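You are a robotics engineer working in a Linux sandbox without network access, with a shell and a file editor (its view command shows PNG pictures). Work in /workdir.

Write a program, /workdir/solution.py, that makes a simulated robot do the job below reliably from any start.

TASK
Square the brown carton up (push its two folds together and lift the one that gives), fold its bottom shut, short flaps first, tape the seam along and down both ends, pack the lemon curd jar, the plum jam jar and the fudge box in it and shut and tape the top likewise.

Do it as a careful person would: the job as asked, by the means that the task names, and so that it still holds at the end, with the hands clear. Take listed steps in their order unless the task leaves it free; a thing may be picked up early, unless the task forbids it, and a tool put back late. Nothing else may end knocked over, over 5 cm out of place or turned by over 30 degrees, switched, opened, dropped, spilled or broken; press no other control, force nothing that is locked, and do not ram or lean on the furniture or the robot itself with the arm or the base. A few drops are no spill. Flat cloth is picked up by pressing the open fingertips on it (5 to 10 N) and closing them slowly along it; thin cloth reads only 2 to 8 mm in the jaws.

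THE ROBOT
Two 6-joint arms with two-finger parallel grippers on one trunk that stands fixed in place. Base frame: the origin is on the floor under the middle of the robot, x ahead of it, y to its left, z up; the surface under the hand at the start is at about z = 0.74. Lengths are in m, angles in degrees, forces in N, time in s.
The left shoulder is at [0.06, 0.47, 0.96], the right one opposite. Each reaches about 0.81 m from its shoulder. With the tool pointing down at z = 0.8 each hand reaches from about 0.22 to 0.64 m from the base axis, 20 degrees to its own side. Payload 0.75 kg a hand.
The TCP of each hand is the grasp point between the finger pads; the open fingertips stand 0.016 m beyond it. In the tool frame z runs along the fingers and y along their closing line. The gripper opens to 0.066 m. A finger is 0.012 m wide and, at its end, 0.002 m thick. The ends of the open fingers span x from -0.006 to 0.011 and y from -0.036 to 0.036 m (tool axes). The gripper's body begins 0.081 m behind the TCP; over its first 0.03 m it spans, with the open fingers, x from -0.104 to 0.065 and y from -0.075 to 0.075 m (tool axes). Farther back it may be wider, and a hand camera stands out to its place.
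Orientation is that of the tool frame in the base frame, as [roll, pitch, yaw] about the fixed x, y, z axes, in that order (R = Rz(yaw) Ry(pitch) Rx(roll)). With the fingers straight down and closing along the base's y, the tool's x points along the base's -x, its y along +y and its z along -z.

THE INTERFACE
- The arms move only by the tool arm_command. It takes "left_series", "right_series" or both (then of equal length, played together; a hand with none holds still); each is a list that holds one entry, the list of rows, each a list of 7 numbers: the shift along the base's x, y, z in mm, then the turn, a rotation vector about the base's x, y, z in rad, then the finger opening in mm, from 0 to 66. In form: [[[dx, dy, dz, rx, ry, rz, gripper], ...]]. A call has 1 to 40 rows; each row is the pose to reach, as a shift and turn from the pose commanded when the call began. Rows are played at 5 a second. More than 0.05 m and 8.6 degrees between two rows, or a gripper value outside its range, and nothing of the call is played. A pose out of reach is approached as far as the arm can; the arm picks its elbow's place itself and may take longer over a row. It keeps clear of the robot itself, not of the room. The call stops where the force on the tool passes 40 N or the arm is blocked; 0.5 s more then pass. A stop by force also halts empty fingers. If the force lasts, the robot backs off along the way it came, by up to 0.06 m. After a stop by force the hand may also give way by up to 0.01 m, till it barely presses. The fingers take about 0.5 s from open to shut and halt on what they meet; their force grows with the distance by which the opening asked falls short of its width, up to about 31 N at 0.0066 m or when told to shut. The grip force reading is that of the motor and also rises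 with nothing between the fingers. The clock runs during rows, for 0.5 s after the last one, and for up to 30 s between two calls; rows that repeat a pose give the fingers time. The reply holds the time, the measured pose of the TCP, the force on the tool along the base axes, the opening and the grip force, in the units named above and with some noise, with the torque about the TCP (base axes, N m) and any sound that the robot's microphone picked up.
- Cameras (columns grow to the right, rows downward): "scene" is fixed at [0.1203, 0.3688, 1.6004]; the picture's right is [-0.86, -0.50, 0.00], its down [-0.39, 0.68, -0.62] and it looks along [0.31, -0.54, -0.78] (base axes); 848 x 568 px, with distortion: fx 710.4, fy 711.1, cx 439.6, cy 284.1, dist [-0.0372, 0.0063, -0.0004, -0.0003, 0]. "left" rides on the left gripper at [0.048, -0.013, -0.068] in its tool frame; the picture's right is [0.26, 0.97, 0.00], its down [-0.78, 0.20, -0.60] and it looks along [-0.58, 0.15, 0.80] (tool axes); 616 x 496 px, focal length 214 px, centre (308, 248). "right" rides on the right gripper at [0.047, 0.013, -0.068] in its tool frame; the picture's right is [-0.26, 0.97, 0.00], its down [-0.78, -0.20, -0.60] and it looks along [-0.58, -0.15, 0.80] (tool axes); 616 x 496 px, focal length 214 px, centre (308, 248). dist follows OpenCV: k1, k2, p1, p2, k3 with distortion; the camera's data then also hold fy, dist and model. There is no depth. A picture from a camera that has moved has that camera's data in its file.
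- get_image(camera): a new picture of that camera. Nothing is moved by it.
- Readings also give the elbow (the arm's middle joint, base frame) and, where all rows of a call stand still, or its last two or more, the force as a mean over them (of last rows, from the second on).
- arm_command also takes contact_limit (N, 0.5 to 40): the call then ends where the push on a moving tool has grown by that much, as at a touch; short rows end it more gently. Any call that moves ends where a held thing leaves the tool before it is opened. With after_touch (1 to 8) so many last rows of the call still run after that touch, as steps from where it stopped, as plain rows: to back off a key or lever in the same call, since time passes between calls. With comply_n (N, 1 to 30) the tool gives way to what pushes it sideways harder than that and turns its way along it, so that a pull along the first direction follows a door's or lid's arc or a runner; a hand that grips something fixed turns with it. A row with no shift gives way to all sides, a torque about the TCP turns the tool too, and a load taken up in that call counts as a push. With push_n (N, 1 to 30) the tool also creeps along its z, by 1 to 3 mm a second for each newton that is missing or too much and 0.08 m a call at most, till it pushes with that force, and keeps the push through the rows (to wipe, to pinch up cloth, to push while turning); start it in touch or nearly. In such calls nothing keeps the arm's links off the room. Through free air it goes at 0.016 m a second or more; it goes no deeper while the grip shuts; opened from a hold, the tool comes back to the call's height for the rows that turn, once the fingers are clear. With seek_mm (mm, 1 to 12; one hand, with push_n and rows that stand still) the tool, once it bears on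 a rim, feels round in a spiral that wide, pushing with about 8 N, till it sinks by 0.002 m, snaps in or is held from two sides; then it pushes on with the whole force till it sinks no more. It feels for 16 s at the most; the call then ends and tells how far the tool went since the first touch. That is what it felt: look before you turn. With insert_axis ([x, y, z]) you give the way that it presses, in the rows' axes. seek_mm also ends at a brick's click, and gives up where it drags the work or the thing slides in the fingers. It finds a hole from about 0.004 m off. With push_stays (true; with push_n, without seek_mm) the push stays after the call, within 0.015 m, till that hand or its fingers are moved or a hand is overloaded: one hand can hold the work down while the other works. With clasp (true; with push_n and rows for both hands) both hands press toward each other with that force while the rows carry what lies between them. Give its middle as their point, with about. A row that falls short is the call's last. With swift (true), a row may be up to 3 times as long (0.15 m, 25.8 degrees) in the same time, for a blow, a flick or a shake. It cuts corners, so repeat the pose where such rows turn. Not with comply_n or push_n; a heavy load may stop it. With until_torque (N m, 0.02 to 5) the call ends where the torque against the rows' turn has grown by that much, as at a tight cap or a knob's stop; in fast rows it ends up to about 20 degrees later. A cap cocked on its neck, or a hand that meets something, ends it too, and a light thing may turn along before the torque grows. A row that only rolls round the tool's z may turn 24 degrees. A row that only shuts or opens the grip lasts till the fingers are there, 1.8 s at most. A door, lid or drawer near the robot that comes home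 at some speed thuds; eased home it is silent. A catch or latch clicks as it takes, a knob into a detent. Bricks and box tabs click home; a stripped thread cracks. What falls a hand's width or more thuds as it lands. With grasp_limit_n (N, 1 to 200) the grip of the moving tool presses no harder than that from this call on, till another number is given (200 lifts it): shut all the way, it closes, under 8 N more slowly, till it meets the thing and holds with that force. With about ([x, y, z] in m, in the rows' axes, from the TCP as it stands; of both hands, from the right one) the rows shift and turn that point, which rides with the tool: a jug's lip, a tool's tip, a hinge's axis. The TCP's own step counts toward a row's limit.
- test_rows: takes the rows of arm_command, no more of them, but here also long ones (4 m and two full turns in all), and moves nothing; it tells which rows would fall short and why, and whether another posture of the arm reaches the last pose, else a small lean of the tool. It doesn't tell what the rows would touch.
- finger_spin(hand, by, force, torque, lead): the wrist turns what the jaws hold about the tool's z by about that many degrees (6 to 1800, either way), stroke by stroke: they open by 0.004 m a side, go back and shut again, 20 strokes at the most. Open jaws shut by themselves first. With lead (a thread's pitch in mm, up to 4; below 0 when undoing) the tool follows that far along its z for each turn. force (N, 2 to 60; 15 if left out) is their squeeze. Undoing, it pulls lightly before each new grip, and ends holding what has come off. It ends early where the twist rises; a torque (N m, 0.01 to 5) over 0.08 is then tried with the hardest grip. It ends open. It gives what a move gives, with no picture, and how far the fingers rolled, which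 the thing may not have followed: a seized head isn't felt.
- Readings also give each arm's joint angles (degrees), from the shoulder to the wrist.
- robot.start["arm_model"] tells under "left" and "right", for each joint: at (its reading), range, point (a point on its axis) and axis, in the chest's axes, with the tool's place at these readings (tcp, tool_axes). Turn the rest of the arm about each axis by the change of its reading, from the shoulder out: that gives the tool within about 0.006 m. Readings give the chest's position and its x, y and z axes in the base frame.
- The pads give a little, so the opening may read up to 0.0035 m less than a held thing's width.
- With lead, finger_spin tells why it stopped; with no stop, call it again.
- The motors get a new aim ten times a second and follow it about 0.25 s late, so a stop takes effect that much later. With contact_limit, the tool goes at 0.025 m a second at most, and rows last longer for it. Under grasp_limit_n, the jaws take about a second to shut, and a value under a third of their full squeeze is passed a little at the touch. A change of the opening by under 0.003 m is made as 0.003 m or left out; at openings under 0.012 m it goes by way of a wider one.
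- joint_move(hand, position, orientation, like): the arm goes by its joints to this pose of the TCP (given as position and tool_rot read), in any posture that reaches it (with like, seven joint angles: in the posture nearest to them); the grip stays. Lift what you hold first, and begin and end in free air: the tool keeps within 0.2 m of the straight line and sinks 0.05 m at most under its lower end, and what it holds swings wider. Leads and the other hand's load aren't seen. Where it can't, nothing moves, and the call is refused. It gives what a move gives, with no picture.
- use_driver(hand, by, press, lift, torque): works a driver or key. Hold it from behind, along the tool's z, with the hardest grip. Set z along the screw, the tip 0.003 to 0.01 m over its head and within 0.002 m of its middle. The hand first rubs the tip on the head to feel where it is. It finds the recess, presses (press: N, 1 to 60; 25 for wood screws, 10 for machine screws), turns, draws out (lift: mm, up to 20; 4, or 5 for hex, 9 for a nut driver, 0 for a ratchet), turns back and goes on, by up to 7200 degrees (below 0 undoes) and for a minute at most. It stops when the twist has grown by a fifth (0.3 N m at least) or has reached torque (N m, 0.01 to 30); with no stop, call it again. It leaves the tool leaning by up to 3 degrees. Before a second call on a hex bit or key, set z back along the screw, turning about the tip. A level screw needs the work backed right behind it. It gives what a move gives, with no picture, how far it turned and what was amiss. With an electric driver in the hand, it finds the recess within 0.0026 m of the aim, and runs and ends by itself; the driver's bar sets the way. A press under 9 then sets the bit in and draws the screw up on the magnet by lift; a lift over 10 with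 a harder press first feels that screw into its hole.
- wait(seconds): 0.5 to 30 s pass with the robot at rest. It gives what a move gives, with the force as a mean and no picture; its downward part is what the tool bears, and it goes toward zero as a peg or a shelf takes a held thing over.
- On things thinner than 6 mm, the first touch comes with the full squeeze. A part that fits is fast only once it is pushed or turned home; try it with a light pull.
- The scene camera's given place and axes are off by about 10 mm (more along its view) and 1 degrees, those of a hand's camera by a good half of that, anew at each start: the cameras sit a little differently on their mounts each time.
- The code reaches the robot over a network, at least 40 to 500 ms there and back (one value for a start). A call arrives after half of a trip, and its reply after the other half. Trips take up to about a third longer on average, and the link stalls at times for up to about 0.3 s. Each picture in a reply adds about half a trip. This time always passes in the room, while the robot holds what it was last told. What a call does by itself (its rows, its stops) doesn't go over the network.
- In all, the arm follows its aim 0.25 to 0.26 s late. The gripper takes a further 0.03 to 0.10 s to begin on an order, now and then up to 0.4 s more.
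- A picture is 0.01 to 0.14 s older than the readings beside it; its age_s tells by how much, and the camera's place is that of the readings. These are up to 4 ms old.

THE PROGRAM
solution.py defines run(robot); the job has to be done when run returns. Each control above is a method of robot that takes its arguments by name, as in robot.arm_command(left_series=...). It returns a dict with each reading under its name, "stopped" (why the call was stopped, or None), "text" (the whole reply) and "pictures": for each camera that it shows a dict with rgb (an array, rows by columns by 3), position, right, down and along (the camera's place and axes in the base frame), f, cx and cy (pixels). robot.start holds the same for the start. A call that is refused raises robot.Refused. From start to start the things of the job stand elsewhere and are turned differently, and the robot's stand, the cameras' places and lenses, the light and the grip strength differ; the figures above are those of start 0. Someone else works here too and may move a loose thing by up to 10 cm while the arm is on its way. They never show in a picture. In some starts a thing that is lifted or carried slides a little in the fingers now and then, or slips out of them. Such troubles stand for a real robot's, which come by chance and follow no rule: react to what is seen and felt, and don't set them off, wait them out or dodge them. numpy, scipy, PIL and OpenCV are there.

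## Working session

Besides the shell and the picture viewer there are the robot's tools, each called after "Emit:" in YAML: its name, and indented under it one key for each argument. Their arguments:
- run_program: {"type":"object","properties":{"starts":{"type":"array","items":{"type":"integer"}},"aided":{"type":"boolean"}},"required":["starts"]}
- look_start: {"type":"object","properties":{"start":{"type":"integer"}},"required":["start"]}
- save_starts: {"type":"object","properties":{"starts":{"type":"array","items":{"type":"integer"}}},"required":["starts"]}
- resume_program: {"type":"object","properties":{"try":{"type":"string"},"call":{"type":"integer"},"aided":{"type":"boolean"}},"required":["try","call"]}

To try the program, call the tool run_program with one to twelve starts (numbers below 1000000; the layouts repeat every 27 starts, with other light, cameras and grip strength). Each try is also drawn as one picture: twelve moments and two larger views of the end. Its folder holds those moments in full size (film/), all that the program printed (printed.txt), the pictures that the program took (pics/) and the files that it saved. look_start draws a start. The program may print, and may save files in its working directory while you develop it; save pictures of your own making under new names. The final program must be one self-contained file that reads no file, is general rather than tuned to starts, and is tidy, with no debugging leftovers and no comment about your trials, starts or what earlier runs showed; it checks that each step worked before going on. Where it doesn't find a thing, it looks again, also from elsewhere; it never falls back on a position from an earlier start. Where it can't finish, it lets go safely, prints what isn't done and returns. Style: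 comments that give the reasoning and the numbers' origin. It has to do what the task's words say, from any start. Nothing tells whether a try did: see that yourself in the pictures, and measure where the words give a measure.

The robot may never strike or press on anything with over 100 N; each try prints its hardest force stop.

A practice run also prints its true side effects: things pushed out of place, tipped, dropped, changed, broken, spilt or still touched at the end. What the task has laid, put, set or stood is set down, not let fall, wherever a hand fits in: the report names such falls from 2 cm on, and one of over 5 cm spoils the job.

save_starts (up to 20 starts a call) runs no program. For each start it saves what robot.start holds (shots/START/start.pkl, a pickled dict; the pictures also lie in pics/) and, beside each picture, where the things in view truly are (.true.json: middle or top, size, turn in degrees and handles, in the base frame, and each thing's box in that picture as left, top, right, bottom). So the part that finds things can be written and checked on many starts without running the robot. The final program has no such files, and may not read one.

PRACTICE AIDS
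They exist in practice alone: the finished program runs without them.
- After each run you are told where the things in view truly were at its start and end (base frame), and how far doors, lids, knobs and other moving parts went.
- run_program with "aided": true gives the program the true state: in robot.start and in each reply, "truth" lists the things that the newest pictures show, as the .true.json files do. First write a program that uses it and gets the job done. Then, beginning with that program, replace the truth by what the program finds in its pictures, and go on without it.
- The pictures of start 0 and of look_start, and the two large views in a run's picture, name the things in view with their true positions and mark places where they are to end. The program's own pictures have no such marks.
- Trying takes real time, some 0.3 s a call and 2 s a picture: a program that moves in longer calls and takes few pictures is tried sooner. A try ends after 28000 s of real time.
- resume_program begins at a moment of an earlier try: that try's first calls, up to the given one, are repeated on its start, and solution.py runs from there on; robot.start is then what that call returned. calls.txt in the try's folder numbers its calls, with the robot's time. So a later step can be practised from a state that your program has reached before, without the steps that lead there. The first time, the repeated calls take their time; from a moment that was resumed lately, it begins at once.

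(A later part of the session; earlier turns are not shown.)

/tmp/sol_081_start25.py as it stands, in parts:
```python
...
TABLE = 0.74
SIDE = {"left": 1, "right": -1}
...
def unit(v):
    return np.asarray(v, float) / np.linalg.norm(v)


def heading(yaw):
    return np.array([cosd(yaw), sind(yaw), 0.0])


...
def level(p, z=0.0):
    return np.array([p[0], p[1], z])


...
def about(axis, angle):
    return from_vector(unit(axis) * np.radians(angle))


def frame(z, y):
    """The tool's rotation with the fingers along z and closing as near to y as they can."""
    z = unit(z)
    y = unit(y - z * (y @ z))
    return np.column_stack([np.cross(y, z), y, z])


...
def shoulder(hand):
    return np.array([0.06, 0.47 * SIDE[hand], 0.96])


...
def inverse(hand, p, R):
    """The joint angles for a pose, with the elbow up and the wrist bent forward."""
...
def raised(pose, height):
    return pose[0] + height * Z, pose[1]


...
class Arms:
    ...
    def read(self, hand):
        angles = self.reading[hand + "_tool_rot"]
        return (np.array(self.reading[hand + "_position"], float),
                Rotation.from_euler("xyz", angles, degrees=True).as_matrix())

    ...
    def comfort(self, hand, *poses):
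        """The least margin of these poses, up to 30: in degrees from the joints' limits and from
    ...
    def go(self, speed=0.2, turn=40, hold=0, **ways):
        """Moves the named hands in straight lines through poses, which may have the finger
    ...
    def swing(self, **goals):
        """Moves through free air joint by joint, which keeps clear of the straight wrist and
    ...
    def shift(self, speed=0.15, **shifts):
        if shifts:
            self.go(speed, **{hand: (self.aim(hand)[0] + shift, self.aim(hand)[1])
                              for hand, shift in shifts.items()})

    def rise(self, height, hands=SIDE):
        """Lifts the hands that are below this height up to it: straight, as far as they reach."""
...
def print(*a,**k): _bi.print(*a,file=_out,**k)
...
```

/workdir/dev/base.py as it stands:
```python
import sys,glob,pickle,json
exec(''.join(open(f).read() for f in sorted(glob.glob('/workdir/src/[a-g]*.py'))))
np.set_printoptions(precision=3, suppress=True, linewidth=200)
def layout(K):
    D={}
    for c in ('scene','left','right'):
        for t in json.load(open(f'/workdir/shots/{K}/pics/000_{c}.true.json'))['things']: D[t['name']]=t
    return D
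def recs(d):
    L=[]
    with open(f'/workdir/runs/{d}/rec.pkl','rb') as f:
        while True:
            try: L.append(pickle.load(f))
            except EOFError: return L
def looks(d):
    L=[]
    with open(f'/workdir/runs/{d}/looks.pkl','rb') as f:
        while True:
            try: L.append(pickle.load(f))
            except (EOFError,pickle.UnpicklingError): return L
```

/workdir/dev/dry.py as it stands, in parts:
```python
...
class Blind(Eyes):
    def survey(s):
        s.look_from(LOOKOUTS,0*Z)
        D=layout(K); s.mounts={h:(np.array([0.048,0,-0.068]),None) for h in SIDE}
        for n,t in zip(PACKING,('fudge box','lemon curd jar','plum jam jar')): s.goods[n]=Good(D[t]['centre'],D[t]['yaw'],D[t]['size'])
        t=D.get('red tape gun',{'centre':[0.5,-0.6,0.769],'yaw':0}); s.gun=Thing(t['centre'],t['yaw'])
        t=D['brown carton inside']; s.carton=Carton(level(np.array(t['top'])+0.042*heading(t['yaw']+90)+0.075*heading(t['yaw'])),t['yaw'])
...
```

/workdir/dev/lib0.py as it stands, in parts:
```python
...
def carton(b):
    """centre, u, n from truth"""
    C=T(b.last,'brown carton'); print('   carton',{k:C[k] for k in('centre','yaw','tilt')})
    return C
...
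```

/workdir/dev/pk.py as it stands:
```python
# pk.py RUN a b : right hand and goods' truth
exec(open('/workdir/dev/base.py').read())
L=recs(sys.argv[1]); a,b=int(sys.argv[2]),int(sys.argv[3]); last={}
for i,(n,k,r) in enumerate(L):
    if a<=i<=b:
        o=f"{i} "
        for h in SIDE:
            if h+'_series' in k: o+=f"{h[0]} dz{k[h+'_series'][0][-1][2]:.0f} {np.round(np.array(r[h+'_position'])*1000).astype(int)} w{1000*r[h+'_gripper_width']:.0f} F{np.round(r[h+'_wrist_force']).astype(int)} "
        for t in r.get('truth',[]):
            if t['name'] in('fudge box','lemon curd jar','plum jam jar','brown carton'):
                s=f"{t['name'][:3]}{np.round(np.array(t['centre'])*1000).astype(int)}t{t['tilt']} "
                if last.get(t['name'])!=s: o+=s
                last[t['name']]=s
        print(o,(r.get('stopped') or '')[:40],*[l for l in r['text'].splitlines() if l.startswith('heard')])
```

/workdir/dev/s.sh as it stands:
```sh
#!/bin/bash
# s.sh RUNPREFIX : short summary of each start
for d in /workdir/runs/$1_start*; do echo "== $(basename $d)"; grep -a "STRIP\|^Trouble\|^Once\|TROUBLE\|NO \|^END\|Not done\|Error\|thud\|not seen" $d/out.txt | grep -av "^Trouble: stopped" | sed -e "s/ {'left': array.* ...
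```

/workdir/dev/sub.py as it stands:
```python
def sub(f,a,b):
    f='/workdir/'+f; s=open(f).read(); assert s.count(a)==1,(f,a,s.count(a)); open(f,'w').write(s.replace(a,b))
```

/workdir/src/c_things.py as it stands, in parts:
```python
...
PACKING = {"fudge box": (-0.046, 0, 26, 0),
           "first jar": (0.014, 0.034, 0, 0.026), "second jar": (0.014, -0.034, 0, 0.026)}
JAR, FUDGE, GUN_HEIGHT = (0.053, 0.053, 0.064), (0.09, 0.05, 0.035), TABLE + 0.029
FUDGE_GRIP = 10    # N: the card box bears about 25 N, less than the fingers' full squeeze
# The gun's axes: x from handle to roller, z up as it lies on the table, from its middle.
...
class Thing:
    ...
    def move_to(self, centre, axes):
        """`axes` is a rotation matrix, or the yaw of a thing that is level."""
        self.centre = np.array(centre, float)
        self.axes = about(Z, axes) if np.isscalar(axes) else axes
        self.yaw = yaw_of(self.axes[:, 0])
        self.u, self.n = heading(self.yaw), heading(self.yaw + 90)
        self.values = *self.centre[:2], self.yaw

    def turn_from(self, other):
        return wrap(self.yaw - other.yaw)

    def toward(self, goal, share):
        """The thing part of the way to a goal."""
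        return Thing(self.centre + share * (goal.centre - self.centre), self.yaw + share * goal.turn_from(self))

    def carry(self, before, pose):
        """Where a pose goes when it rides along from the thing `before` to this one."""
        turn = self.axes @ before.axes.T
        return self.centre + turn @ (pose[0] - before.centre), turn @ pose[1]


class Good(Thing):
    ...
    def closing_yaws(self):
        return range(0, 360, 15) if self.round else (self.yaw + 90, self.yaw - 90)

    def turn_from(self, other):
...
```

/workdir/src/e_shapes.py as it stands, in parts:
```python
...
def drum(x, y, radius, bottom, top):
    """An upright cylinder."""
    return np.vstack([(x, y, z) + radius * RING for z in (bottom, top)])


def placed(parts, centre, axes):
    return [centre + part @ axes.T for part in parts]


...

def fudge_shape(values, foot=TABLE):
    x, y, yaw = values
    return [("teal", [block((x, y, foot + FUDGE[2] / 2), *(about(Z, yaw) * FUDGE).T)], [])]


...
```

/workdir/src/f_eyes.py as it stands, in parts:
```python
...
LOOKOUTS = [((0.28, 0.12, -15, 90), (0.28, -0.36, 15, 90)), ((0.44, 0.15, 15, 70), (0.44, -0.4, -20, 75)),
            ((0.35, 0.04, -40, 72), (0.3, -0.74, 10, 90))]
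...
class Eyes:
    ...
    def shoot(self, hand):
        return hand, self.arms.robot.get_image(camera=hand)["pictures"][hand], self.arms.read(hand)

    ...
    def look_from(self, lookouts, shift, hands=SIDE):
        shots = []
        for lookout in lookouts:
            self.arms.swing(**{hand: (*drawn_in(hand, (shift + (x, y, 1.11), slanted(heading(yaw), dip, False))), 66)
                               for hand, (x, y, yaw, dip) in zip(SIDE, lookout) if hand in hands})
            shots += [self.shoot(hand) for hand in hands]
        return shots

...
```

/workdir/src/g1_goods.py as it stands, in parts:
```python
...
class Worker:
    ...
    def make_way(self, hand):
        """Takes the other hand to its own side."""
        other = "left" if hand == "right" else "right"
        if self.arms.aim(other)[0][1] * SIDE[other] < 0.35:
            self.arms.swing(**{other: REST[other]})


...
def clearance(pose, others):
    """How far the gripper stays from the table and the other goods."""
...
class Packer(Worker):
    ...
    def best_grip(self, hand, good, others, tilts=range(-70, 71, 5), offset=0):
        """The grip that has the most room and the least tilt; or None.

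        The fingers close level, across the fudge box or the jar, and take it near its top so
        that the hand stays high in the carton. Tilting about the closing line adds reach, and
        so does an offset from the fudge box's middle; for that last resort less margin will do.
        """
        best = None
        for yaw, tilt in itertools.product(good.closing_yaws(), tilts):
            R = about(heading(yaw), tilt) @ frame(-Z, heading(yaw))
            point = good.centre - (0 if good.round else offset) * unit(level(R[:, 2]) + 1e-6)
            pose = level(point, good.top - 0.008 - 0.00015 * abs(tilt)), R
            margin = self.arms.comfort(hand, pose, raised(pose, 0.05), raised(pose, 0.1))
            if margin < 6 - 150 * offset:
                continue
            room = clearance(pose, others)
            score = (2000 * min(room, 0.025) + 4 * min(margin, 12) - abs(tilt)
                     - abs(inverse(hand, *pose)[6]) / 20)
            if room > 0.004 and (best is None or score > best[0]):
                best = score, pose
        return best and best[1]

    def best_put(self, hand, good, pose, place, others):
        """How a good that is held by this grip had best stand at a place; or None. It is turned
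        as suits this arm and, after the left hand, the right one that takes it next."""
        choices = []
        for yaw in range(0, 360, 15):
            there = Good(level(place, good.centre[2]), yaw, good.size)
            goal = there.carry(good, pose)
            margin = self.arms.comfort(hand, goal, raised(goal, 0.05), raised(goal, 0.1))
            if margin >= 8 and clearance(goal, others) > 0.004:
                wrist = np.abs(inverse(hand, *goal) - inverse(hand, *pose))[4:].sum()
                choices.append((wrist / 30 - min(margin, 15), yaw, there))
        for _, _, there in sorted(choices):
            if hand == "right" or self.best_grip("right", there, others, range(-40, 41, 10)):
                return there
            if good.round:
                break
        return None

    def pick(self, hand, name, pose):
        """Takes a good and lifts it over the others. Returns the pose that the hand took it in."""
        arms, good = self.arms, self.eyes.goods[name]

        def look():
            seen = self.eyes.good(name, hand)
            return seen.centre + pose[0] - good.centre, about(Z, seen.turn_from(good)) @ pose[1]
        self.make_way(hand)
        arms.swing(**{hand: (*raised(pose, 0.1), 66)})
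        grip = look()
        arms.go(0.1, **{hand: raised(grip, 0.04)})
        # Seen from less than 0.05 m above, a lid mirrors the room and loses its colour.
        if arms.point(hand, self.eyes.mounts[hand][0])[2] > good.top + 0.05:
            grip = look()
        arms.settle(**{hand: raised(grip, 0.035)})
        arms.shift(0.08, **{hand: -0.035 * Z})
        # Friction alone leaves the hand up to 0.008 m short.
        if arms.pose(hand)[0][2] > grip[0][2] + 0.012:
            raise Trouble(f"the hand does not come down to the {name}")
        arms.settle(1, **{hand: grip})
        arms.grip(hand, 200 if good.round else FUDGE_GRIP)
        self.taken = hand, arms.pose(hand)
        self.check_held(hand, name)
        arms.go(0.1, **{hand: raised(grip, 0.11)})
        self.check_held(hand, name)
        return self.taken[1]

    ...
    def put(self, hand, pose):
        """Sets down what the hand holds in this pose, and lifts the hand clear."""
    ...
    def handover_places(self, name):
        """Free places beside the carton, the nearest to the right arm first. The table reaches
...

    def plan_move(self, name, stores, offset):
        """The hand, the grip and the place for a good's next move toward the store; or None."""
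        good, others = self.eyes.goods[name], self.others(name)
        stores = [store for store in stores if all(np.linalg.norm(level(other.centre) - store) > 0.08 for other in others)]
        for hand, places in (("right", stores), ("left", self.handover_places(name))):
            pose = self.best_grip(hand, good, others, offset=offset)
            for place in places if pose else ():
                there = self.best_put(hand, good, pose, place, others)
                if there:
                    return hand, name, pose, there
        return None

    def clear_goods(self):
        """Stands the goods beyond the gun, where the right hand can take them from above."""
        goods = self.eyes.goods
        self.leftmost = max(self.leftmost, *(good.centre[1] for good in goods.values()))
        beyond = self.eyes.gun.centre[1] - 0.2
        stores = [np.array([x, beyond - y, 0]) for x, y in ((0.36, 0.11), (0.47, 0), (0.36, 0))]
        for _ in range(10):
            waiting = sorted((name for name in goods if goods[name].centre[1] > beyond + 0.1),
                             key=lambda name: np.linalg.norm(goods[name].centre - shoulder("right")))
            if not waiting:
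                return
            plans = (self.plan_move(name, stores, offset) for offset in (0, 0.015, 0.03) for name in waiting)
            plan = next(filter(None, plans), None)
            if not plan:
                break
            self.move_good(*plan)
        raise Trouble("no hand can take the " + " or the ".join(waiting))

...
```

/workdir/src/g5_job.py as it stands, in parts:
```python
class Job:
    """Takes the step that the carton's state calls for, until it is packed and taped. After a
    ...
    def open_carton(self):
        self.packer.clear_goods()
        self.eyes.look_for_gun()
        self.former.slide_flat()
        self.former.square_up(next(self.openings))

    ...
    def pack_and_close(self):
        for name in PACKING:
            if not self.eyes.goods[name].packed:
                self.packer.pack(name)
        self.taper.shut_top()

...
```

```bash
cd /workdir && sed -i 's/| grep -av "^Trouble: stopped"/| grep -av "^Trouble: stopped\\|NO good"/' dev/s.sh; python3 dev/pk.py 082_start36 40 54 | cut -c1-190; echo; python3 dev/pk.py 082_start29 318 323 | cut -c1-190; echo; python3 dev/pk.py 082_start30 288 293 | cut -c1-190; echo; python3 dev/pk.py 082_start33 8 15 | cut -c1-190; grep "look\|NO" runs/082_start36/out.txt | sed -n 6,22p | cut -c1-110
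```

```text
40 r dz0 [ 354 -870  780] w66 F[-5  4  3] bro[ 395 -143  742]t0 lem[358 139 772]t0 plu[ 366 -861  772]t0 fud[501 159 757]t0  
41 r dz100 [ 357 -867  865] w66 F[ 0  0 -5]  
42  
43 r dz1 [355 130 875] w66 F[ -6 -11   0]  
44  
45 r dz-53 [368 132 825] w66 F[0 0 2]  
46 r dz-2 [368 134 821] w66 F[ -7 -12   2]  
47 r dz3 [369 136 824] w66 F[ -6 -13   2]  
48 r dz-35 [371 135 789] w66 F[-5 -8  2]  
49 r dz0 [372 137 790] w51 F[ 1 -1  3] lem[358 140 772]t0  
50 r dz104 [364 129 863] w51 F[ 0  1 -6] lem[353 131 845]t3  
51 r dz-4 [476  36 874] w0 F[-7 -8 -1] lem[442 128 766]t90 fud[502 159 757]t0  stopped in row 4 (right hand): the held 
52 r dz0 [478  36 875] w66 F[-1 -2  0]  
53 r dz34 [465  22 900] w66 F[ 8 12 -2]  
54 r dz119 [ 462   25 1029] w66 F[-8 -9 -4]  

318 r dz-3 [ 356 -902  782] w66 F[ 2 -4  1] bro[ 351 -151  790]t90 lem[ 353 -902  772]t0 plu[385 -60 776]t0 fud[319 -61 765]t0  
319 r dz0 [ 356 -902  781] w51 F[ 2 -7  4]  
320 r dz113 [ 355 -901  880] w0 F[ 4 -6  1] lem[ 350 -897  772]t0  stopped in row 6 (right hand): the held 
321 r dz0 [ 355 -900  880] w66 F[-2  5 -1]  
322 r dz40 [ 355 -902  910] w66 F[ 1 -1 -3]  
323 r dz101 [ 354 -900 1017] w66 F[-3  5 -5]  

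288 r dz-5 [ 349 -885  791] w66 F[ 1 -3  1] bro[ 350 -155  790]t90 lem[ 347 -891  772]t0 plu[379 -60 776]t0 fud[311 -66 765]t0  
289 r dz0 [ 349 -884  790] w51 F[ 4 -5  4] lem[ 346 -891  772]t0  
290 r dz115 [ 344 -883  873] w0 F[ 2 -2  1] lem[ 342 -886  772]t0  stopped in row 6 (right hand): the held 
291 r dz0 [ 344 -882  873] w66 F[-3  4 -1]  
292 r dz40 [ 344 -883  900] w66 F[ 1 -1 -4]  
293 r dz117 [ 347 -884 1032] w66 F[-8 10 -4]  

8 r dz-242 [270  78 864] w66 F[-3 -7  1] bro[ 387 -139  742]t0 lem[570  45 772]t0 plu[371 114 772]t0 fud[280  83 757]t0  
9  
10 r dz-61 [276  82 807] w66 F[0 0 2]  
11  
12 r dz-5 [279  79 798] w66 F[ -4 -10   1]  
13 r dz4 [281  84 803] w66 F[ -6 -12   1]  
14 r dz-35 [281  84 769] w66 F[-4 -8  3]  
15 r dz-2 [281  84 766] w66 F[2 4 1]  
[9] look good fudge box r s0.84 u0 [  0.511   0.152 -50.707] d[10 -7] -1 tilt 0 z 0.757
[9] look good first jar r s0.63 u0 [0.468 0.052 0.   ] d[10 -8] 0 tilt 0 z 0.772
[9] look good second jar r s0.83 u1 [0.352 0.053 0.   ] d[ 9 -4] 0 tilt 0 z 0.772
[11] NO good fudge box r s0.48 u2 [  0.505   0.144 -47.277] d[  4 -15] 3 tilt 0 z 0.757
[11] look good first jar r s0.83 u2 [0.373 0.14  0.   ] d[15  1] 0 tilt 0 z 0.772
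[22] look carton flat lrlrlr s0.97 u11 [  0.411  -0.222 -77.755] 
[22] look gun  lrlrlr s0.92 u6 [ 0.453 -0.558 -9.002] d[-2 -5] -1 tilt 0 z 0.769
[22] look good fudge box lrlrlr s0.97 u1 [  0.507   0.155 -49.903] d[ 6 -4] 0 tilt 0 z 0.757
[22] look good first jar lrlrlr s0.89 u1 [0.362 0.138 0.   ] d[ 4 -1] 0 tilt 0 z 0.772
[22] look good second jar lrlrlr s0.91 u3 [0.466 0.053 0.   ] d[ 8 -7] 0 tilt 0 z 0.772
[25] look good fudge box r s0.90 u0 [  0.505   0.152 -50.139] d[ 4 -7] -0 tilt 0 z 0.757
[25] look good first jar r s0.64 u0 [0.36  0.132 0.   ] d[ 2 -7] 0 tilt 0 z 0.772
[25] look good second jar r s0.82 u2 [0.464 0.053 0.   ] d[ 6 -7] 0 tilt 0 z 0.772
[27] NO good fudge box r s0.42 u7 [  0.519   0.196 -18.48 ] d[18 37] 32 tilt 0 z 0.757
[27] NO good first jar r s0.21 u0 [0.363 0.132 0.   ] d[ 5 -7] 0 tilt 0 z 0.772
[27] look good second jar r s0.84 u0 [0.467 0.053 0.   ] d[ 9 -7] 0 tilt 0 z 0.772
[42] look good second jar r s0.81 u6 [   0.359   -0.868 -135.   ] d[-7 -7] 0 tilt 0 z 0.772
```

```bash
cd /workdir && python3 - <<'EOF'
exec(open('/workdir/dev/base.py').read())
L=recs('082_start36')
ims=[]
for i in range(55,68):
    n,k,r=L[i]
    if n=='get_image': ims.append((i,k['camera'],cv2.imdecode(r['pictures'][k['camera']]['rgb'],1)[:,:,::-1]))
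print([(i,c) for i,c,_ in ims]); print([t for t in L[66][2]['truth'] if 'lemon' in t['name']])
S=[im for i,c,im in ims if c=='left' or i>=66]
cv2.imwrite('/tmp/m.png',np.vstack([np.hstack(S[:2]),np.hstack(S[2:4])]))
EOF
```

```text
[(56, 'left'), (57, 'right'), (59, 'left'), (60, 'right'), (62, 'left'), (63, 'right'), (66, 'right')]
[{'name': 'lemon curd jar', 'centre': [0.442, 0.128, 0.766], 'size': [0.053, 0.053, 0.064], 'yaw': -102.0, 'tilt': 90, 'foot_top_z': [0.729, 0.803]}]
```

View /tmp/m.png

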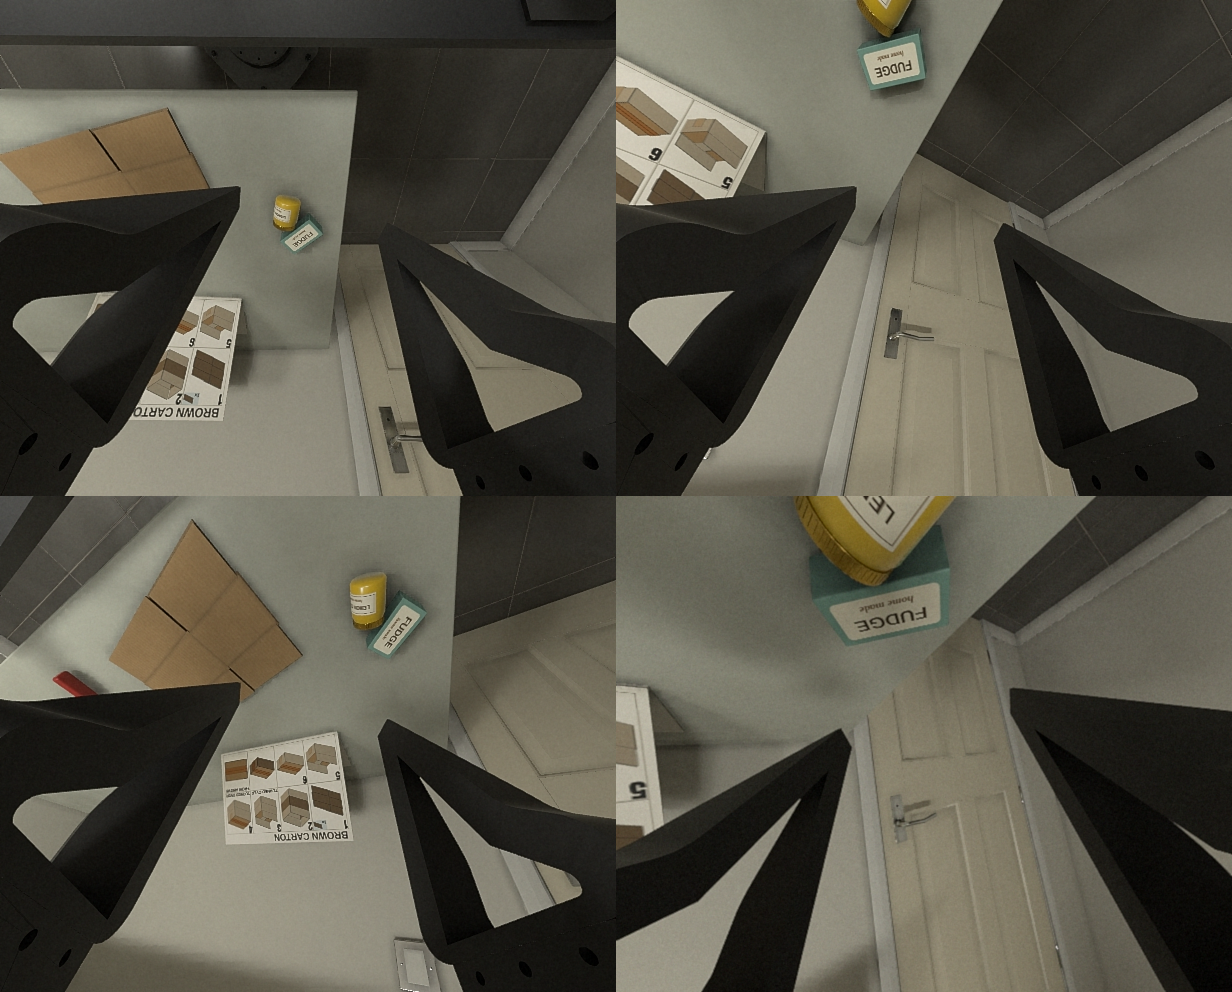

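```bash
cd /workdir && cp -r src /tmp/src_082 && python3 - <<'EOF'
exec(open('/workdir/dev/sub.py').read())
sub('src/c_things.py','''    def carry(self, before, pose):
        """Where a pose goes when it rides along from the thing `before` to this one."""
        turn = self.axes @ before.axes.T
        return''','''    def carry(self, before, pose):
        """Where a pose goes when it rides along from the thing `before` to this one."""
        turn = self.axes @ about(Y, 90 * (self.lying - before.lying)) @ before.axes.T
        return''')
sub('src/c_things.py','''        self.values = *self.centre[:2], self.yaw

''','''        self.values = *self.centre[:2], self.yaw

    @property
    def lying(self):
        return int(tuple(self.size) == LYING_JAR)

''')
sub('src/c_things.py','''FUDGE_GRIP = 10 ''','''LYING_JAR = JAR[::-1]    # a jar that has fallen over; its x runs toward the lid
FUDGE_GRIP = 10 ''')
sub('src/c_things.py','''        return range(0, 360, 15) if self.round else (self.yaw + 90, self.yaw - 90)
''','''        return range(0, 180, 15) if self.round else [self.yaw + 90]

    def grip_height(self, tilt):
        """Near its top, so that the hand stays high in the carton; a lying jar at its axis."""
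        return self.centre[2] if self.lying else self.top - 0.008 - 0.00015 * abs(tilt)
''')
sub('src/g1_goods.py','''        The fingers close level, across the fudge box or the jar, and take it near its top so
        that the hand stays high in the carton. Tilting about the closing line adds reach, and
        so does an offset from the fudge box's middle; for that last resort less margin will do.
        """
        best = None
        for yaw, tilt in itertools.product(good.closing_yaws(), tilts):
            R = about(heading(yaw), tilt) @ frame(-Z, heading(yaw))
            point = good.centre - (0 if good.round else offset) * unit(level(R[:, 2]) + 1e-6)
            pose = level(point, good.top - 0.008 - 0.00015 * abs(tilt)), R
''','''        The fingers close level, across the fudge box or the jar. Tilting about the closing line
        adds reach, and so does an offset from the fudge box's middle; for that last resort less
        margin will do.
        """
        best = None
        for yaw, side, tilt in itertools.product(good.closing_yaws(), (1, -1), tilts):
            R = about(heading(yaw), tilt) @ frame(-Z, side * heading(yaw))
            point = good.centre - offset * (tuple(good.size) == FUDGE) * unit(level(R[:, 2]) + 1e-6)
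            pose = level(point, good.grip_height(tilt)), R
''')
s=open('/workdir/src/g1_goods.py').read()
a=s.index('    def best_put('); b=s.index('    def pick(')
s=s[:a]+'''    def best_put(self, hand, good, pose, place, size, others):
        """How a good that is held by this grip had best stand at a place, with this size along
        its axes; or None. It is turned as suits this arm and the right one, if that takes it next."""
        choices = []
        for yaw in range(0, 360, 15):
            there = Good(level(place, TABLE + size[2] / 2), yaw, size)
            goal = there.carry(good, pose)
            margin = self.arms.comfort(hand, goal, raised(goal, 0.05), raised(goal, 0.1))
            if margin >= 8 and clearance(goal, others) > 0.004:
                wrist = np.abs(inverse(hand, *goal) - inverse(hand, *pose))[4:].sum()
                choices.append((wrist / 30 - min(margin, 15), yaw, there))
        for _, _, there in sorted(choices):
            if there.lying and hand == "right":
                # With its lid toward the shoulder, the jar is easiest to stand up.
                if there.u @ unit(level(shoulder(hand) - place)) > 0.85:
                    return there
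            elif hand == "right" or self.best_grip("right", there, others, range(-40, 41, 10)):
                return there
            elif there.round:
                break
        return None

'''+s[b:]
a=s.index('    def plan_move('); b=s.index('    def clear_goods(')
s=s[:a]+'''    def plan_move(self, name, stores, offset):
        """The hand, the grip and the place for a good's next move toward the store; or None.

        A jar that has fallen over is stood up by a grip that leans over its lid by about half of
        the quarter turn. Where no arm can take it so, it is first moved as it lies.
        """
        good, others = self.eyes.goods[name], self.others(name)
        stores = [store for store in stores if all(np.linalg.norm(level(other.centre) - store) > 0.08 for other in others)]
        ways = [([tilt], JAR) for tilt in (35, 45, 55) if good.lying] + [(range(-70, 71, 5), good.size)]
        for (tilts, size), hand in itertools.product(ways, ("right", "left")):
            pose = self.best_grip(hand, good, others, tilts, offset)
            for place in () if not pose else stores if hand == "right" else self.handover_places(name):
                there = self.best_put(hand, good, pose, place, size, others)
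                if there:
                    return hand, name, pose, there
        return None

'''+s[b:]
open('/workdir/src/g1_goods.py','w').write(s)
sub('src/g1_goods.py','''            waiting = sorted((name for name in goods if goods[name].centre[1] > beyond + 0.1),
''','''            waiting = sorted((name for name, good in goods.items() if not stored(good)),
''')
sub('src/g1_goods.py','''        for _ in range(10):
            waiting''','''
        def stored(good):
            return good.packed or good.centre[1] < beyond + 0.1 and not good.lying and self.best_grip("right", good, [], [0])
        for _ in range(10):
            waiting''')
sub('src/g5_job.py','''        for name in PACKING:
''','''        self.packer.clear_goods()
        for name in PACKING:
''')
sub('src/e_shapes.py','''def fudge_shape(''','''def lying_jar_shape(values, foot=TABLE):
    """The lid, and the contents that show through the glass."""
    x, y, yaw = values
    lid, contents = placed([drum(0, 0, JAR[0] / 2, 0.02, 0.032), drum(0, 0, 0.024, -0.028, 0.02)],
                           np.array([x, y, foot + JAR[0] / 2]), about(Z, yaw) @ about(Y, 90))
    return [("gold", [lid], [contents]), ("jam", [contents], [lid])]


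def fudge_shape(''')
EOF
cat > dev/extra.py <<'EOF'
# practice only: lay the jars on their sides and take pictures
def _lay(J,name,places,yaws):
    P,E=J.packer,J.eyes; good=E.goods[name]; others=P.others(name)
    for hand in ('right','left'):
      for place in places[hand]:
        if any(np.linalg.norm(level(o.centre)-place)<0.1 for o in others): continue
        for yaw in yaws:
          there=Good(level(place,TABLE+0.0265),yaw,LYING_JAR)
          for tilt in (45,35,55):
            goal=P.best_grip(hand,there,others,[tilt])
            if not goal: continue
            for y in range(0,360,15):
                g=Good(good.centre,y,JAR); pose=g.carry(there,goal)
                if J.arms.comfort(hand,pose,raised(pose,0.05),raised(pose,0.1))>8 and clearance(pose,others)>0.01:
                    E.goods[name]=g; pose=P.pick(hand,name,pose); g=Good(E.goods[name].centre,y,JAR)
                    E.goods[name]=there; P.put(hand,there.carry(g,pose)); print('LAID',name,hand,place,yaw,tilt)
                    E.shoot(hand); return
    print('cannot lay',name)
def _work(J):
    E,A,P=J.eyes,J.arms,J.packer; E.survey()
    k=int(E.gun.yaw*7)%4
    for name,yaws in (('first jar',[90,120,-90,150,180]),('second jar',[180,150,-150,120])):
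        b=E.gun.centre[1]-0.2
        _lay(J,name,{'right':[np.array([0.42,b-0.03,0])] if name[0]=='f' else [],'left':P.handover_places(name)},yaws)
    A.rise(1.03); E.look_from(LOOKOUTS,0*Z)
    for name in ('first jar','second jar'):
        g=E.goods[name]
        for hand in SIDE:
            for tilts in ([0,10,-10,20,-20],[35],[55]):
                pose=P.best_grip(hand,g,P.others(name),tilts)
                if pose:
                    P.make_way(hand); A.rise(0.93); A.swing(**{hand:raised(pose,0.1)}); E.shoot(hand); A.go(0.1,**{hand:raised(pose,0.05)}); E.shoot(hand); A.shift(**{hand:0.05*Z})
Job.work=_work
EOF
python3 dev/dry.py all 2>&1 | grep -v "is taped" | cut -c1-300; bash dev/b.sh ""
```

```text
7 705; <8 right fudge box off 0.030 tilt 45 to [ 0.36 -0.8 ]>
25 666; <26 left fudge box off 0.015 tilt 40 to [0.33  0.108]>
26 745; 
r pick:1123<move_good:1164 q2 [(8, 4)]
r pick:1128<move_good:1164 q2 [(8, 4)]
l pick:1123<move_good:1164 q2 [(26, 5)]
l pick:1128<move_good:1164 q2 [(26, 5)]
```

Emit:
run_program:
  starts: [29,30,35,36]
  aided: true

```text
start 29: the program ran to its end; ended at 46 s after 29 calls; force stops 0; side effects: none; picture: runs/083_start29/film.png
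truly, at the start (base frame, m): brown carton middle [0.448, -0.247, 0.742], turned -100.0 degrees; lemon curd jar middle [0.333, 0.067, 0.772], turned -86.0 degrees; brown carton inside top [0.407, -0.24, 0.818], turned -100.0 degrees; plum jam jar middle [0.444, 0.003, 0.772], turned -6.0 degrees; fudge box middle [0.425, 0.104, 0.757], turned -56.0 degrees; brown carton left bottom flap middle [0.372, -0.203, 0.748], turned to 0.0 degrees (shut 90.0, open 0.0); brown carton front bottom flap middle [0.363, -0.232, 0.742], turned to 0.0 degrees (shut 90.0, open 0.0); brown carton left wall middle [0.454, -0.217, 0.748], turned to 2.0 degrees (shut 90.0, open 0.0); brown carton back bottom flap middle [0.338, -0.38, 0.751], turned to 0.0 degrees (shut 90.0, open 0.0); brown carton back wall middle [0.423, -0.395, 0.751], turned to 178.0 degrees (shut 90.0, open 0.0); brown carton left top flap middle [0.535, -0.232, 0.748], turned to 0.0 degrees (shut 90.0, open 0.0); brown carton front top flap middle [0.533, -0.262, 0.742], turned to 0.0 degrees (shut 90.0, open 0.0); brown carton right bottom flap middle [0.336, -0.41, 0.744], turned to -0.0 degrees (shut 90.0, open 0.0); brown carton right wall middle [0.417, -0.425, 0.744], turned to 2.0 degrees (shut 90.0, open 0.0); brown carton back top flap middle [0.508, -0.41, 0.751], turned to 0.0 degrees (shut 90.0, open 0.0); brown carton right top flap middle [0.499, -0.439, 0.744], turned to -0.0 degrees (shut 90.0, open 0.0)
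truly, at the end (base frame, m): brown carton middle [0.448, -0.247, 0.742], turned -100.0 degrees; lemon curd jar middle [0.333, 0.067, 0.772], turned -86.0 degrees; plum jam jar middle [0.42, -0.822, 0.766], turned 1.0 degrees; fudge box middle [0.425, 0.104, 0.757], turned -56.0 degrees; red tape gun middle [0.479, -0.612, 0.769], turned -5.0 degrees; brown carton left bottom flap middle [0.372, -0.203, 0.748], turned to 0.0 degrees (shut 90.0, open 0.0); brown carton front bottom flap middle [0.363, -0.232, 0.742], turned to 0.0 degrees (shut 90.0, open 0.0); brown carton left wall middle [0.454, -0.217, 0.748], turned to 2.0 degrees (shut 90.0, open 0.0); brown carton left top flap middle [0.535, -0.232, 0.748], turned to 0.0 degrees (shut 90.0, open 0.0); brown carton front top flap middle [0.533, -0.262, 0.742], turned to 0.0 degrees (shut 90.0, open 0.0); brown carton right top flap middle [0.499, -0.439, 0.744], turned to -0.0 degrees (shut 90.0, open 0.0); brown carton right wall middle [0.417, -0.425, 0.744], turned to 2.0 degrees (shut 90.0, open 0.0); brown carton right bottom flap middle [0.336, -0.41, 0.744], turned to -0.0 degrees (shut 90.0, open 0.0); brown carton back top flap middle [0.508, -0.41, 0.751], turned to 0.0 degrees (shut 90.0, open 0.0); brown carton back wall middle [0.423, -0.395, 0.751], turned to 178.0 degrees (shut 90.0, open 0.0)
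truly, parts that move: brown carton left bottom flap turns from 90 (shut) to 0 (open) degrees: 0 at the start, 0 to 0 on the way, 0 at the end; brown carton front bottom flap turns from 90 (shut) to 0 (open) degrees: 0 at the start, 0 to 0 on the way, 0 at the end; brown carton left wall turns from 90 (shut) to 0 (open) degrees: 2 at the start, 2 to 2 on the way, 2 at the end; brown carton back bottom flap turns from 90 (shut) to 0 (open) degrees: 0 at the start, 0 to 0 on the way, 0 at the end; brown carton back wall turns from 90 (shut) to 0 (open) degrees: 178 at the start, 178 to 178 on the way, 178 at the end; brown carton left top flap turns from 90 (shut) to 0 (open) degrees: 0 at the start, 0 to 0 on the way, 0 at the end; brown carton front top flap turns from 90 (shut) to 0 (open) degrees: 0 at the start, 0 to 0 on the way, 0 at the end; brown carton right bottom flap turns from 90 (shut) to 0 (open) degrees: -0 at the start, -0 to -0 on the way, -0 at the end
<run_path>.Trouble: a pose was out of reach

start 30: the program ran to its end; ended at 15 s after 10 calls; force stops 0; side effects: none; picture: runs/083_start30/film.png
truly, at the start (base frame, m): brown carton middle [0.51, -0.272, 0.742], turned -95.0 degrees; lemon curd jar middle [0.385, -0.052, 0.772], turned -82.0 degrees; brown carton inside top [0.468, -0.268, 0.818], turned -95.0 degrees; plum jam jar middle [0.503, 0.044, 0.772], turned -117.0 degrees; fudge box middle [0.31, 0.05, 0.757], turned 42.0 degrees; brown carton left bottom flap middle [0.43, -0.234, 0.748], turned to 0.0 degrees (shut 90.0, open 0.0); brown carton front bottom flap middle [0.424, -0.264, 0.742], turned to 0.0 degrees (shut 90.0, open 0.0); brown carton back bottom flap middle [0.41, -0.413, 0.751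], turned to 0.0 degrees (shut 90.0, open 0.0); brown carton left wall middle [0.512, -0.242, 0.748], turned to 2.0 degrees (shut 90.0, open 0.0); brown carton right bottom flap middle [0.411, -0.444, 0.744], turned to -0.0 degrees (shut 90.0, open 0.0); brown carton back wall middle [0.496, -0.421, 0.751], turned to 178.0 degrees (shut 90.0, open 0.0); brown carton right wall middle [0.493, -0.451, 0.744], turned to 2.0 degrees (shut 90.0, open 0.0); brown carton left top flap middle [0.594, -0.25, 0.748], turned to 0.0 degrees (shut 90.0, open 0.0); brown carton front top flap middle [0.596, -0.28, 0.742], turned to 0.0 degrees (shut 90.0, open 0.0); brown carton back top flap middle [0.582, -0.429, 0.751], turned to 0.0 degrees (shut 90.0, open 0.0); brown carton right top flap middle [0.575, -0.459, 0.744], turned to -0.0 degrees (shut 90.0, open 0.0)
truly, at the end (base frame, m): brown carton middle [0.51, -0.272, 0.742], turned -95.0 degrees; lemon curd jar middle [0.385, -0.052, 0.772], turned -82.0 degrees; brown carton inside top [0.468, -0.268, 0.818], turned -95.0 degrees; plum jam jar middle [0.556, 0.007, 0.772], turned -122.0 degrees; fudge box middle [0.31, 0.05, 0.757], turned 42.0 degrees; brown carton left wall middle [0.512, -0.242, 0.748], turned to 2.0 degrees (shut 90.0, open 0.0); brown carton left bottom flap middle [0.43, -0.234, 0.748], turned to 0.0 degrees (shut 90.0, open 0.0); brown carton left top flap middle [0.594, -0.25, 0.748], turned to 0.0 degrees (shut 90.0, open 0.0); brown carton front bottom flap middle [0.424, -0.264, 0.742], turned to 0.0 degrees (shut 90.0, open 0.0); brown carton front top flap middle [0.596, -0.28, 0.742], turned to 0.0 degrees (shut 90.0, open 0.0); brown carton back bottom flap middle [0.41, -0.413, 0.751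], turned to 0.0 degrees (shut 90.0, open 0.0); brown carton back wall middle [0.496, -0.421, 0.751], turned to 178.0 degrees (shut 90.0, open 0.0); brown carton right bottom flap middle [0.411, -0.444, 0.744], turned to -0.0 degrees (shut 90.0, open 0.0); brown carton right wall middle [0.493, -0.451, 0.744], turned to 2.0 degrees (shut 90.0, open 0.0); brown carton back top flap middle [0.582, -0.429, 0.751], turned to 0.0 degrees (shut 90.0, open 0.0); brown carton right top flap middle [0.575, -0.459, 0.744], turned to -0.0 degrees (shut 90.0, open 0.0)
truly, parts that move: brown carton left bottom flap turns from 90 (shut) to 0 (open) degrees: 0 at the start, 0 to 0 on the way, 0 at the end; brown carton front bottom flap turns from 90 (shut) to 0 (open) degrees: 0 at the start, 0 to 0 on the way, 0 at the end; brown carton back bottom flap turns from 90 (shut) to 0 (open) degrees: 0 at the start, 0 to 0 on the way, 0 at the end; brown carton left wall turns from 90 (shut) to 0 (open) degrees: 2 at the start, 2 to 2 on the way, 2 at the end; brown carton right bottom flap turns from 90 (shut) to 0 (open) degrees: -0 at the start, -0 to -0 on the way, -0 at the end; brown carton back wall turns from 90 (shut) to 0 (open) degrees: 178 at the start, 178 to 178 on the way, 178 at the end; brown carton right wall turns from 90 (shut) to 0 (open) degrees: 2 at the start, 2 to 2 on the way, 2 at the end; brown carton left top flap turns from 90 (shut) to 0 (open) degrees: 0 at the start, 0 to 0 on the way, 0 at the end
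<run_path>.Trouble: the first jar is not where it was

start 35: the program ran to its end; ended at 178 s after 108 calls; force stops 0; side effects: none; picture: runs/083_start35/film.png
truly, at the start (base frame, m): brown carton middle [0.401, -0.158, 0.742], turned -90.0 degrees; lemon curd jar middle [0.433, 0.019, 0.772], turned -168.0 degrees; brown carton inside top [0.359, -0.158, 0.818], turned -90.0 degrees; plum jam jar middle [0.432, 0.107, 0.772], turned 180.0 degrees; fudge box middle [0.601, 0.034, 0.757], turned -148.0 degrees; brown carton left bottom flap middle [0.318, -0.127, 0.748], turned to 0.0 degrees (shut 90.0, open 0.0); brown carton front bottom flap middle [0.314, -0.158, 0.742], turned to 0.0 degrees (shut 90.0, open 0.0); brown carton left wall middle [0.401, -0.128, 0.748], turned to 2.0 degrees (shut 90.0, open 0.0); brown carton back bottom flap middle [0.314, -0.307, 0.751], turned to 0.0 degrees (shut 90.0, open 0.0); brown carton back wall middle [0.401, -0.308, 0.751], turned to 178.0 degrees (shut 90.0, open 0.0); brown carton right bottom flap middle [0.318, -0.338, 0.744], turned to -0.0 degrees (shut 90.0, open 0.0); brown carton left top flap middle [0.483, -0.128, 0.748], turned to 0.0 degrees (shut 90.0, open 0.0); brown carton right wall middle [0.4, -0.338, 0.744], turned to 2.0 degrees (shut 90.0, open 0.0); brown carton front top flap middle [0.487, -0.158, 0.742], turned to 0.0 degrees (shut 90.0, open 0.0); brown carton back top flap middle [0.487, -0.308, 0.751], turned to 0.0 degrees (shut 90.0, open 0.0); brown carton right top flap middle [0.483, -0.338, 0.744], turned to -0.0 degrees (shut 90.0, open 0.0)
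truly, at the end (base frame, m): brown carton middle [0.401, -0.158, 0.742], turned -90.0 degrees; brown carton inside top [0.359, -0.158, 0.818], turned -90.0 degrees; plum jam jar middle [0.333, 0.001, 0.766], turned -91.0 degrees; fudge box middle [0.601, 0.034, 0.757], turned -148.0 degrees; brown carton left bottom flap middle [0.318, -0.127, 0.748], turned to 0.0 degrees (shut 90.0, open 0.0); brown carton left wall middle [0.401, -0.128, 0.748], turned to 2.0 degrees (shut 90.0, open 0.0); brown carton front bottom flap middle [0.314, -0.158, 0.742], turned to 0.0 degrees (shut 90.0, open 0.0); brown carton left top flap middle [0.483, -0.128, 0.748], turned to 0.0 degrees (shut 90.0, open 0.0); brown carton front top flap middle [0.487, -0.158, 0.742], turned to 0.0 degrees (shut 90.0, open 0.0); brown carton back bottom flap middle [0.314, -0.307, 0.751], turned to 0.0 degrees (shut 90.0, open 0.0); brown carton back wall middle [0.401, -0.308, 0.751], turned to 178.0 degrees (shut 90.0, open 0.0); brown carton right bottom flap middle [0.318, -0.338, 0.744], turned to -0.0 degrees (shut 90.0, open 0.0); brown carton back top flap middle [0.487, -0.308, 0.751], turned to 0.0 degrees (shut 90.0, open 0.0); brown carton right wall middle [0.4, -0.338, 0.744], turned to 2.0 degrees (shut 90.0, open 0.0); brown carton right top flap middle [0.483, -0.338, 0.744], turned to -0.0 degrees (shut 90.0, open 0.0)
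truly, parts that move: brown carton left bottom flap turns from 90 (shut) to 0 (open) degrees: 0 at the start, 0 to 0 on the way, 0 at the end; brown carton front bottom flap turns from 90 (shut) to 0 (open) degrees: 0 at the start, 0 to 0 on the way, 0 at the end; brown carton left wall turns from 90 (shut) to 0 (open) degrees: 2 at the start, 2 to 2 on the way, 2 at the end; brown carton back bottom flap turns from 90 (shut) to 0 (open) degrees: 0 at the start, 0 to 0 on the way, 0 at the end; brown carton back wall turns from 90 (shut) to 0 (open) degrees: 178 at the start, 178 to 178 on the way, 178 at the end; brown carton right bottom flap turns from 90 (shut) to 0 (open) degrees: -0 at the start, -0 to -0 on the way, -0 at the end; brown carton left top flap turns from 90 (shut) to 0 (open) degrees: 0 at the start, 0 to 0 on the way, 0 at the end; brown carton right wall turns from 90 (shut) to 0 (open) degrees: 2 at the start, 2 to 2 on the way, 2 at the end

start 36: the program ran to its end; ended at 46 s after 28 calls; force stops 0; side effects: none; picture: runs/083_start36/film.png
truly, at the start (base frame, m): brown carton middle [0.395, -0.143, 0.742], turned -77.0 degrees; lemon curd jar middle [0.343, 0.057, 0.772], turned -19.0 degrees; brown carton inside top [0.354, -0.152, 0.818], turned -77.0 degrees; plum jam jar middle [0.458, 0.06, 0.772], turned -75.0 degrees; fudge box middle [0.501, 0.159, 0.757], turned -50.0 degrees; brown carton left bottom flap middle [0.308, -0.132, 0.748], turned to 0.0 degrees (shut 90.0, open 0.0); brown carton front bottom flap middle [0.311, -0.162, 0.742], turned to 0.0 degrees (shut 90.0, open 0.0); brown carton left wall middle [0.388, -0.114, 0.748], turned to 2.0 degrees (shut 90.0, open 0.0); brown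 carton left top flap middle [0.469, -0.096, 0.748], turned to 0.0 degrees (shut 90.0, open 0.0); brown carton back bottom flap middle [0.343, -0.308, 0.751], turned to 0.0 degrees (shut 90.0, open 0.0); brown carton back wall middle [0.428, -0.289, 0.751], turned to 178.0 degrees (shut 90.0, open 0.0); brown carton front top flap middle [0.479, -0.124, 0.742], turned to 0.0 degrees (shut 90.0, open 0.0); brown carton back top flap middle [0.512, -0.27, 0.751], turned to 0.0 degrees (shut 90.0, open 0.0)
truly, at the end (base frame, m): brown carton middle [0.395, -0.143, 0.742], turned -77.0 degrees; lemon curd jar middle [0.388, 0.113, 0.772], turned -21.0 degrees; brown carton inside top [0.354, -0.152, 0.818], turned -77.0 degrees; plum jam jar middle [0.433, -0.768, 0.766], turned 2.0 degrees; fudge box middle [0.501, 0.159, 0.757], turned -50.0 degrees; brown carton left wall middle [0.388, -0.114, 0.748], turned to 2.0 degrees (shut 90.0, open 0.0); brown carton left bottom flap middle [0.308, -0.132, 0.748], turned to 0.0 degrees (shut 90.0, open 0.0); brown carton left top flap middle [0.469, -0.096, 0.748], turned to 0.0 degrees (shut 90.0, open 0.0); red tape gun middle [0.455, -0.553, 0.769], turned -8.0 degrees; brown carton front bottom flap middle [0.311, -0.162, 0.742], turned to 0.0 degrees (shut 90.0, open 0.0); brown carton front top flap middle [0.479, -0.124, 0.742], turned to 0.0 degrees (shut 90.0, open 0.0); brown carton back wall middle [0.428, -0.289, 0.751], turned to 178.0 degrees (shut 90.0, open 0.0); brown carton back bottom flap middle [0.343, -0.308, 0.751], turned to 0.0 degrees (shut 90.0, open 0.0); brown carton back top flap middle [0.512, -0.27, 0.751], turned to 0.0 degrees (shut 90.0, open 0.0)
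truly, parts that move: brown carton left bottom flap turns from 90 (shut) to 0 (open) degrees: 0 at the start, 0 to 0 on the way, 0 at the end; brown carton front bottom flap turns from 90 (shut) to 0 (open) degrees: 0 at the start, 0 to 0 on the way, 0 at the end; brown carton left wall turns from 90 (shut) to 0 (open) degrees: 2 at the start, 2 to 2 on the way, 2 at the end; brown carton left top flap turns from 90 (shut) to 0 (open) degrees: 0 at the start, 0 to 0 on the way, 0 at the end; brown carton back bottom flap turns from 90 (shut) to 0 (open) degrees: 0 at the start, 0 to 0 on the way, 0 at the end; brown carton back wall turns from 90 (shut) to 0 (open) degrees: 178 at the start, 178 to 178 on the way, 178 at the end; brown carton front top flap turns from 90 (shut) to 0 (open) degrees: 0 at the start, 0 to 0 on the way, 0 at the end; brown carton back top flap turns from 90 (shut) to 0 (open) degrees: 0 at the start, 0 to 0 on the way, 0 at the end
<run_path>.Trouble: the second jar is not where it was
```

```bash
cd /workdir && grep -a "LAID\|cannot\|Error\|Trouble" runs/083_start*/out.txt | cut -c1-150
```

```text
runs/083_start29/out.txt:LAID first jar right [ 0.42  -0.825  0.   ] 90 45
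runs/083_start29/out.txt:    raise Trouble(stop or "a pose was out of reach")
runs/083_start29/out.txt:<run_path>.Trouble: a pose was out of reach
runs/083_start30/out.txt:    raise Trouble(f"the {name} is not where it was")
runs/083_start30/out.txt:<run_path>.Trouble: the first jar is not where it was
runs/083_start35/out.txt:LAID first jar right [ 0.42  -0.782  0.   ] 90 45
runs/083_start35/out.txt:LAID second jar left [0.33  0.005 0.   ] 180 45
runs/083_start36/out.txt:LAID first jar right [ 0.42  -0.781  0.   ] 90 45
runs/083_start36/out.txt:    raise Trouble(f"the {name} is not where it was")
runs/083_start36/out.txt:<run_path>.Trouble: the second jar is not where it was
```

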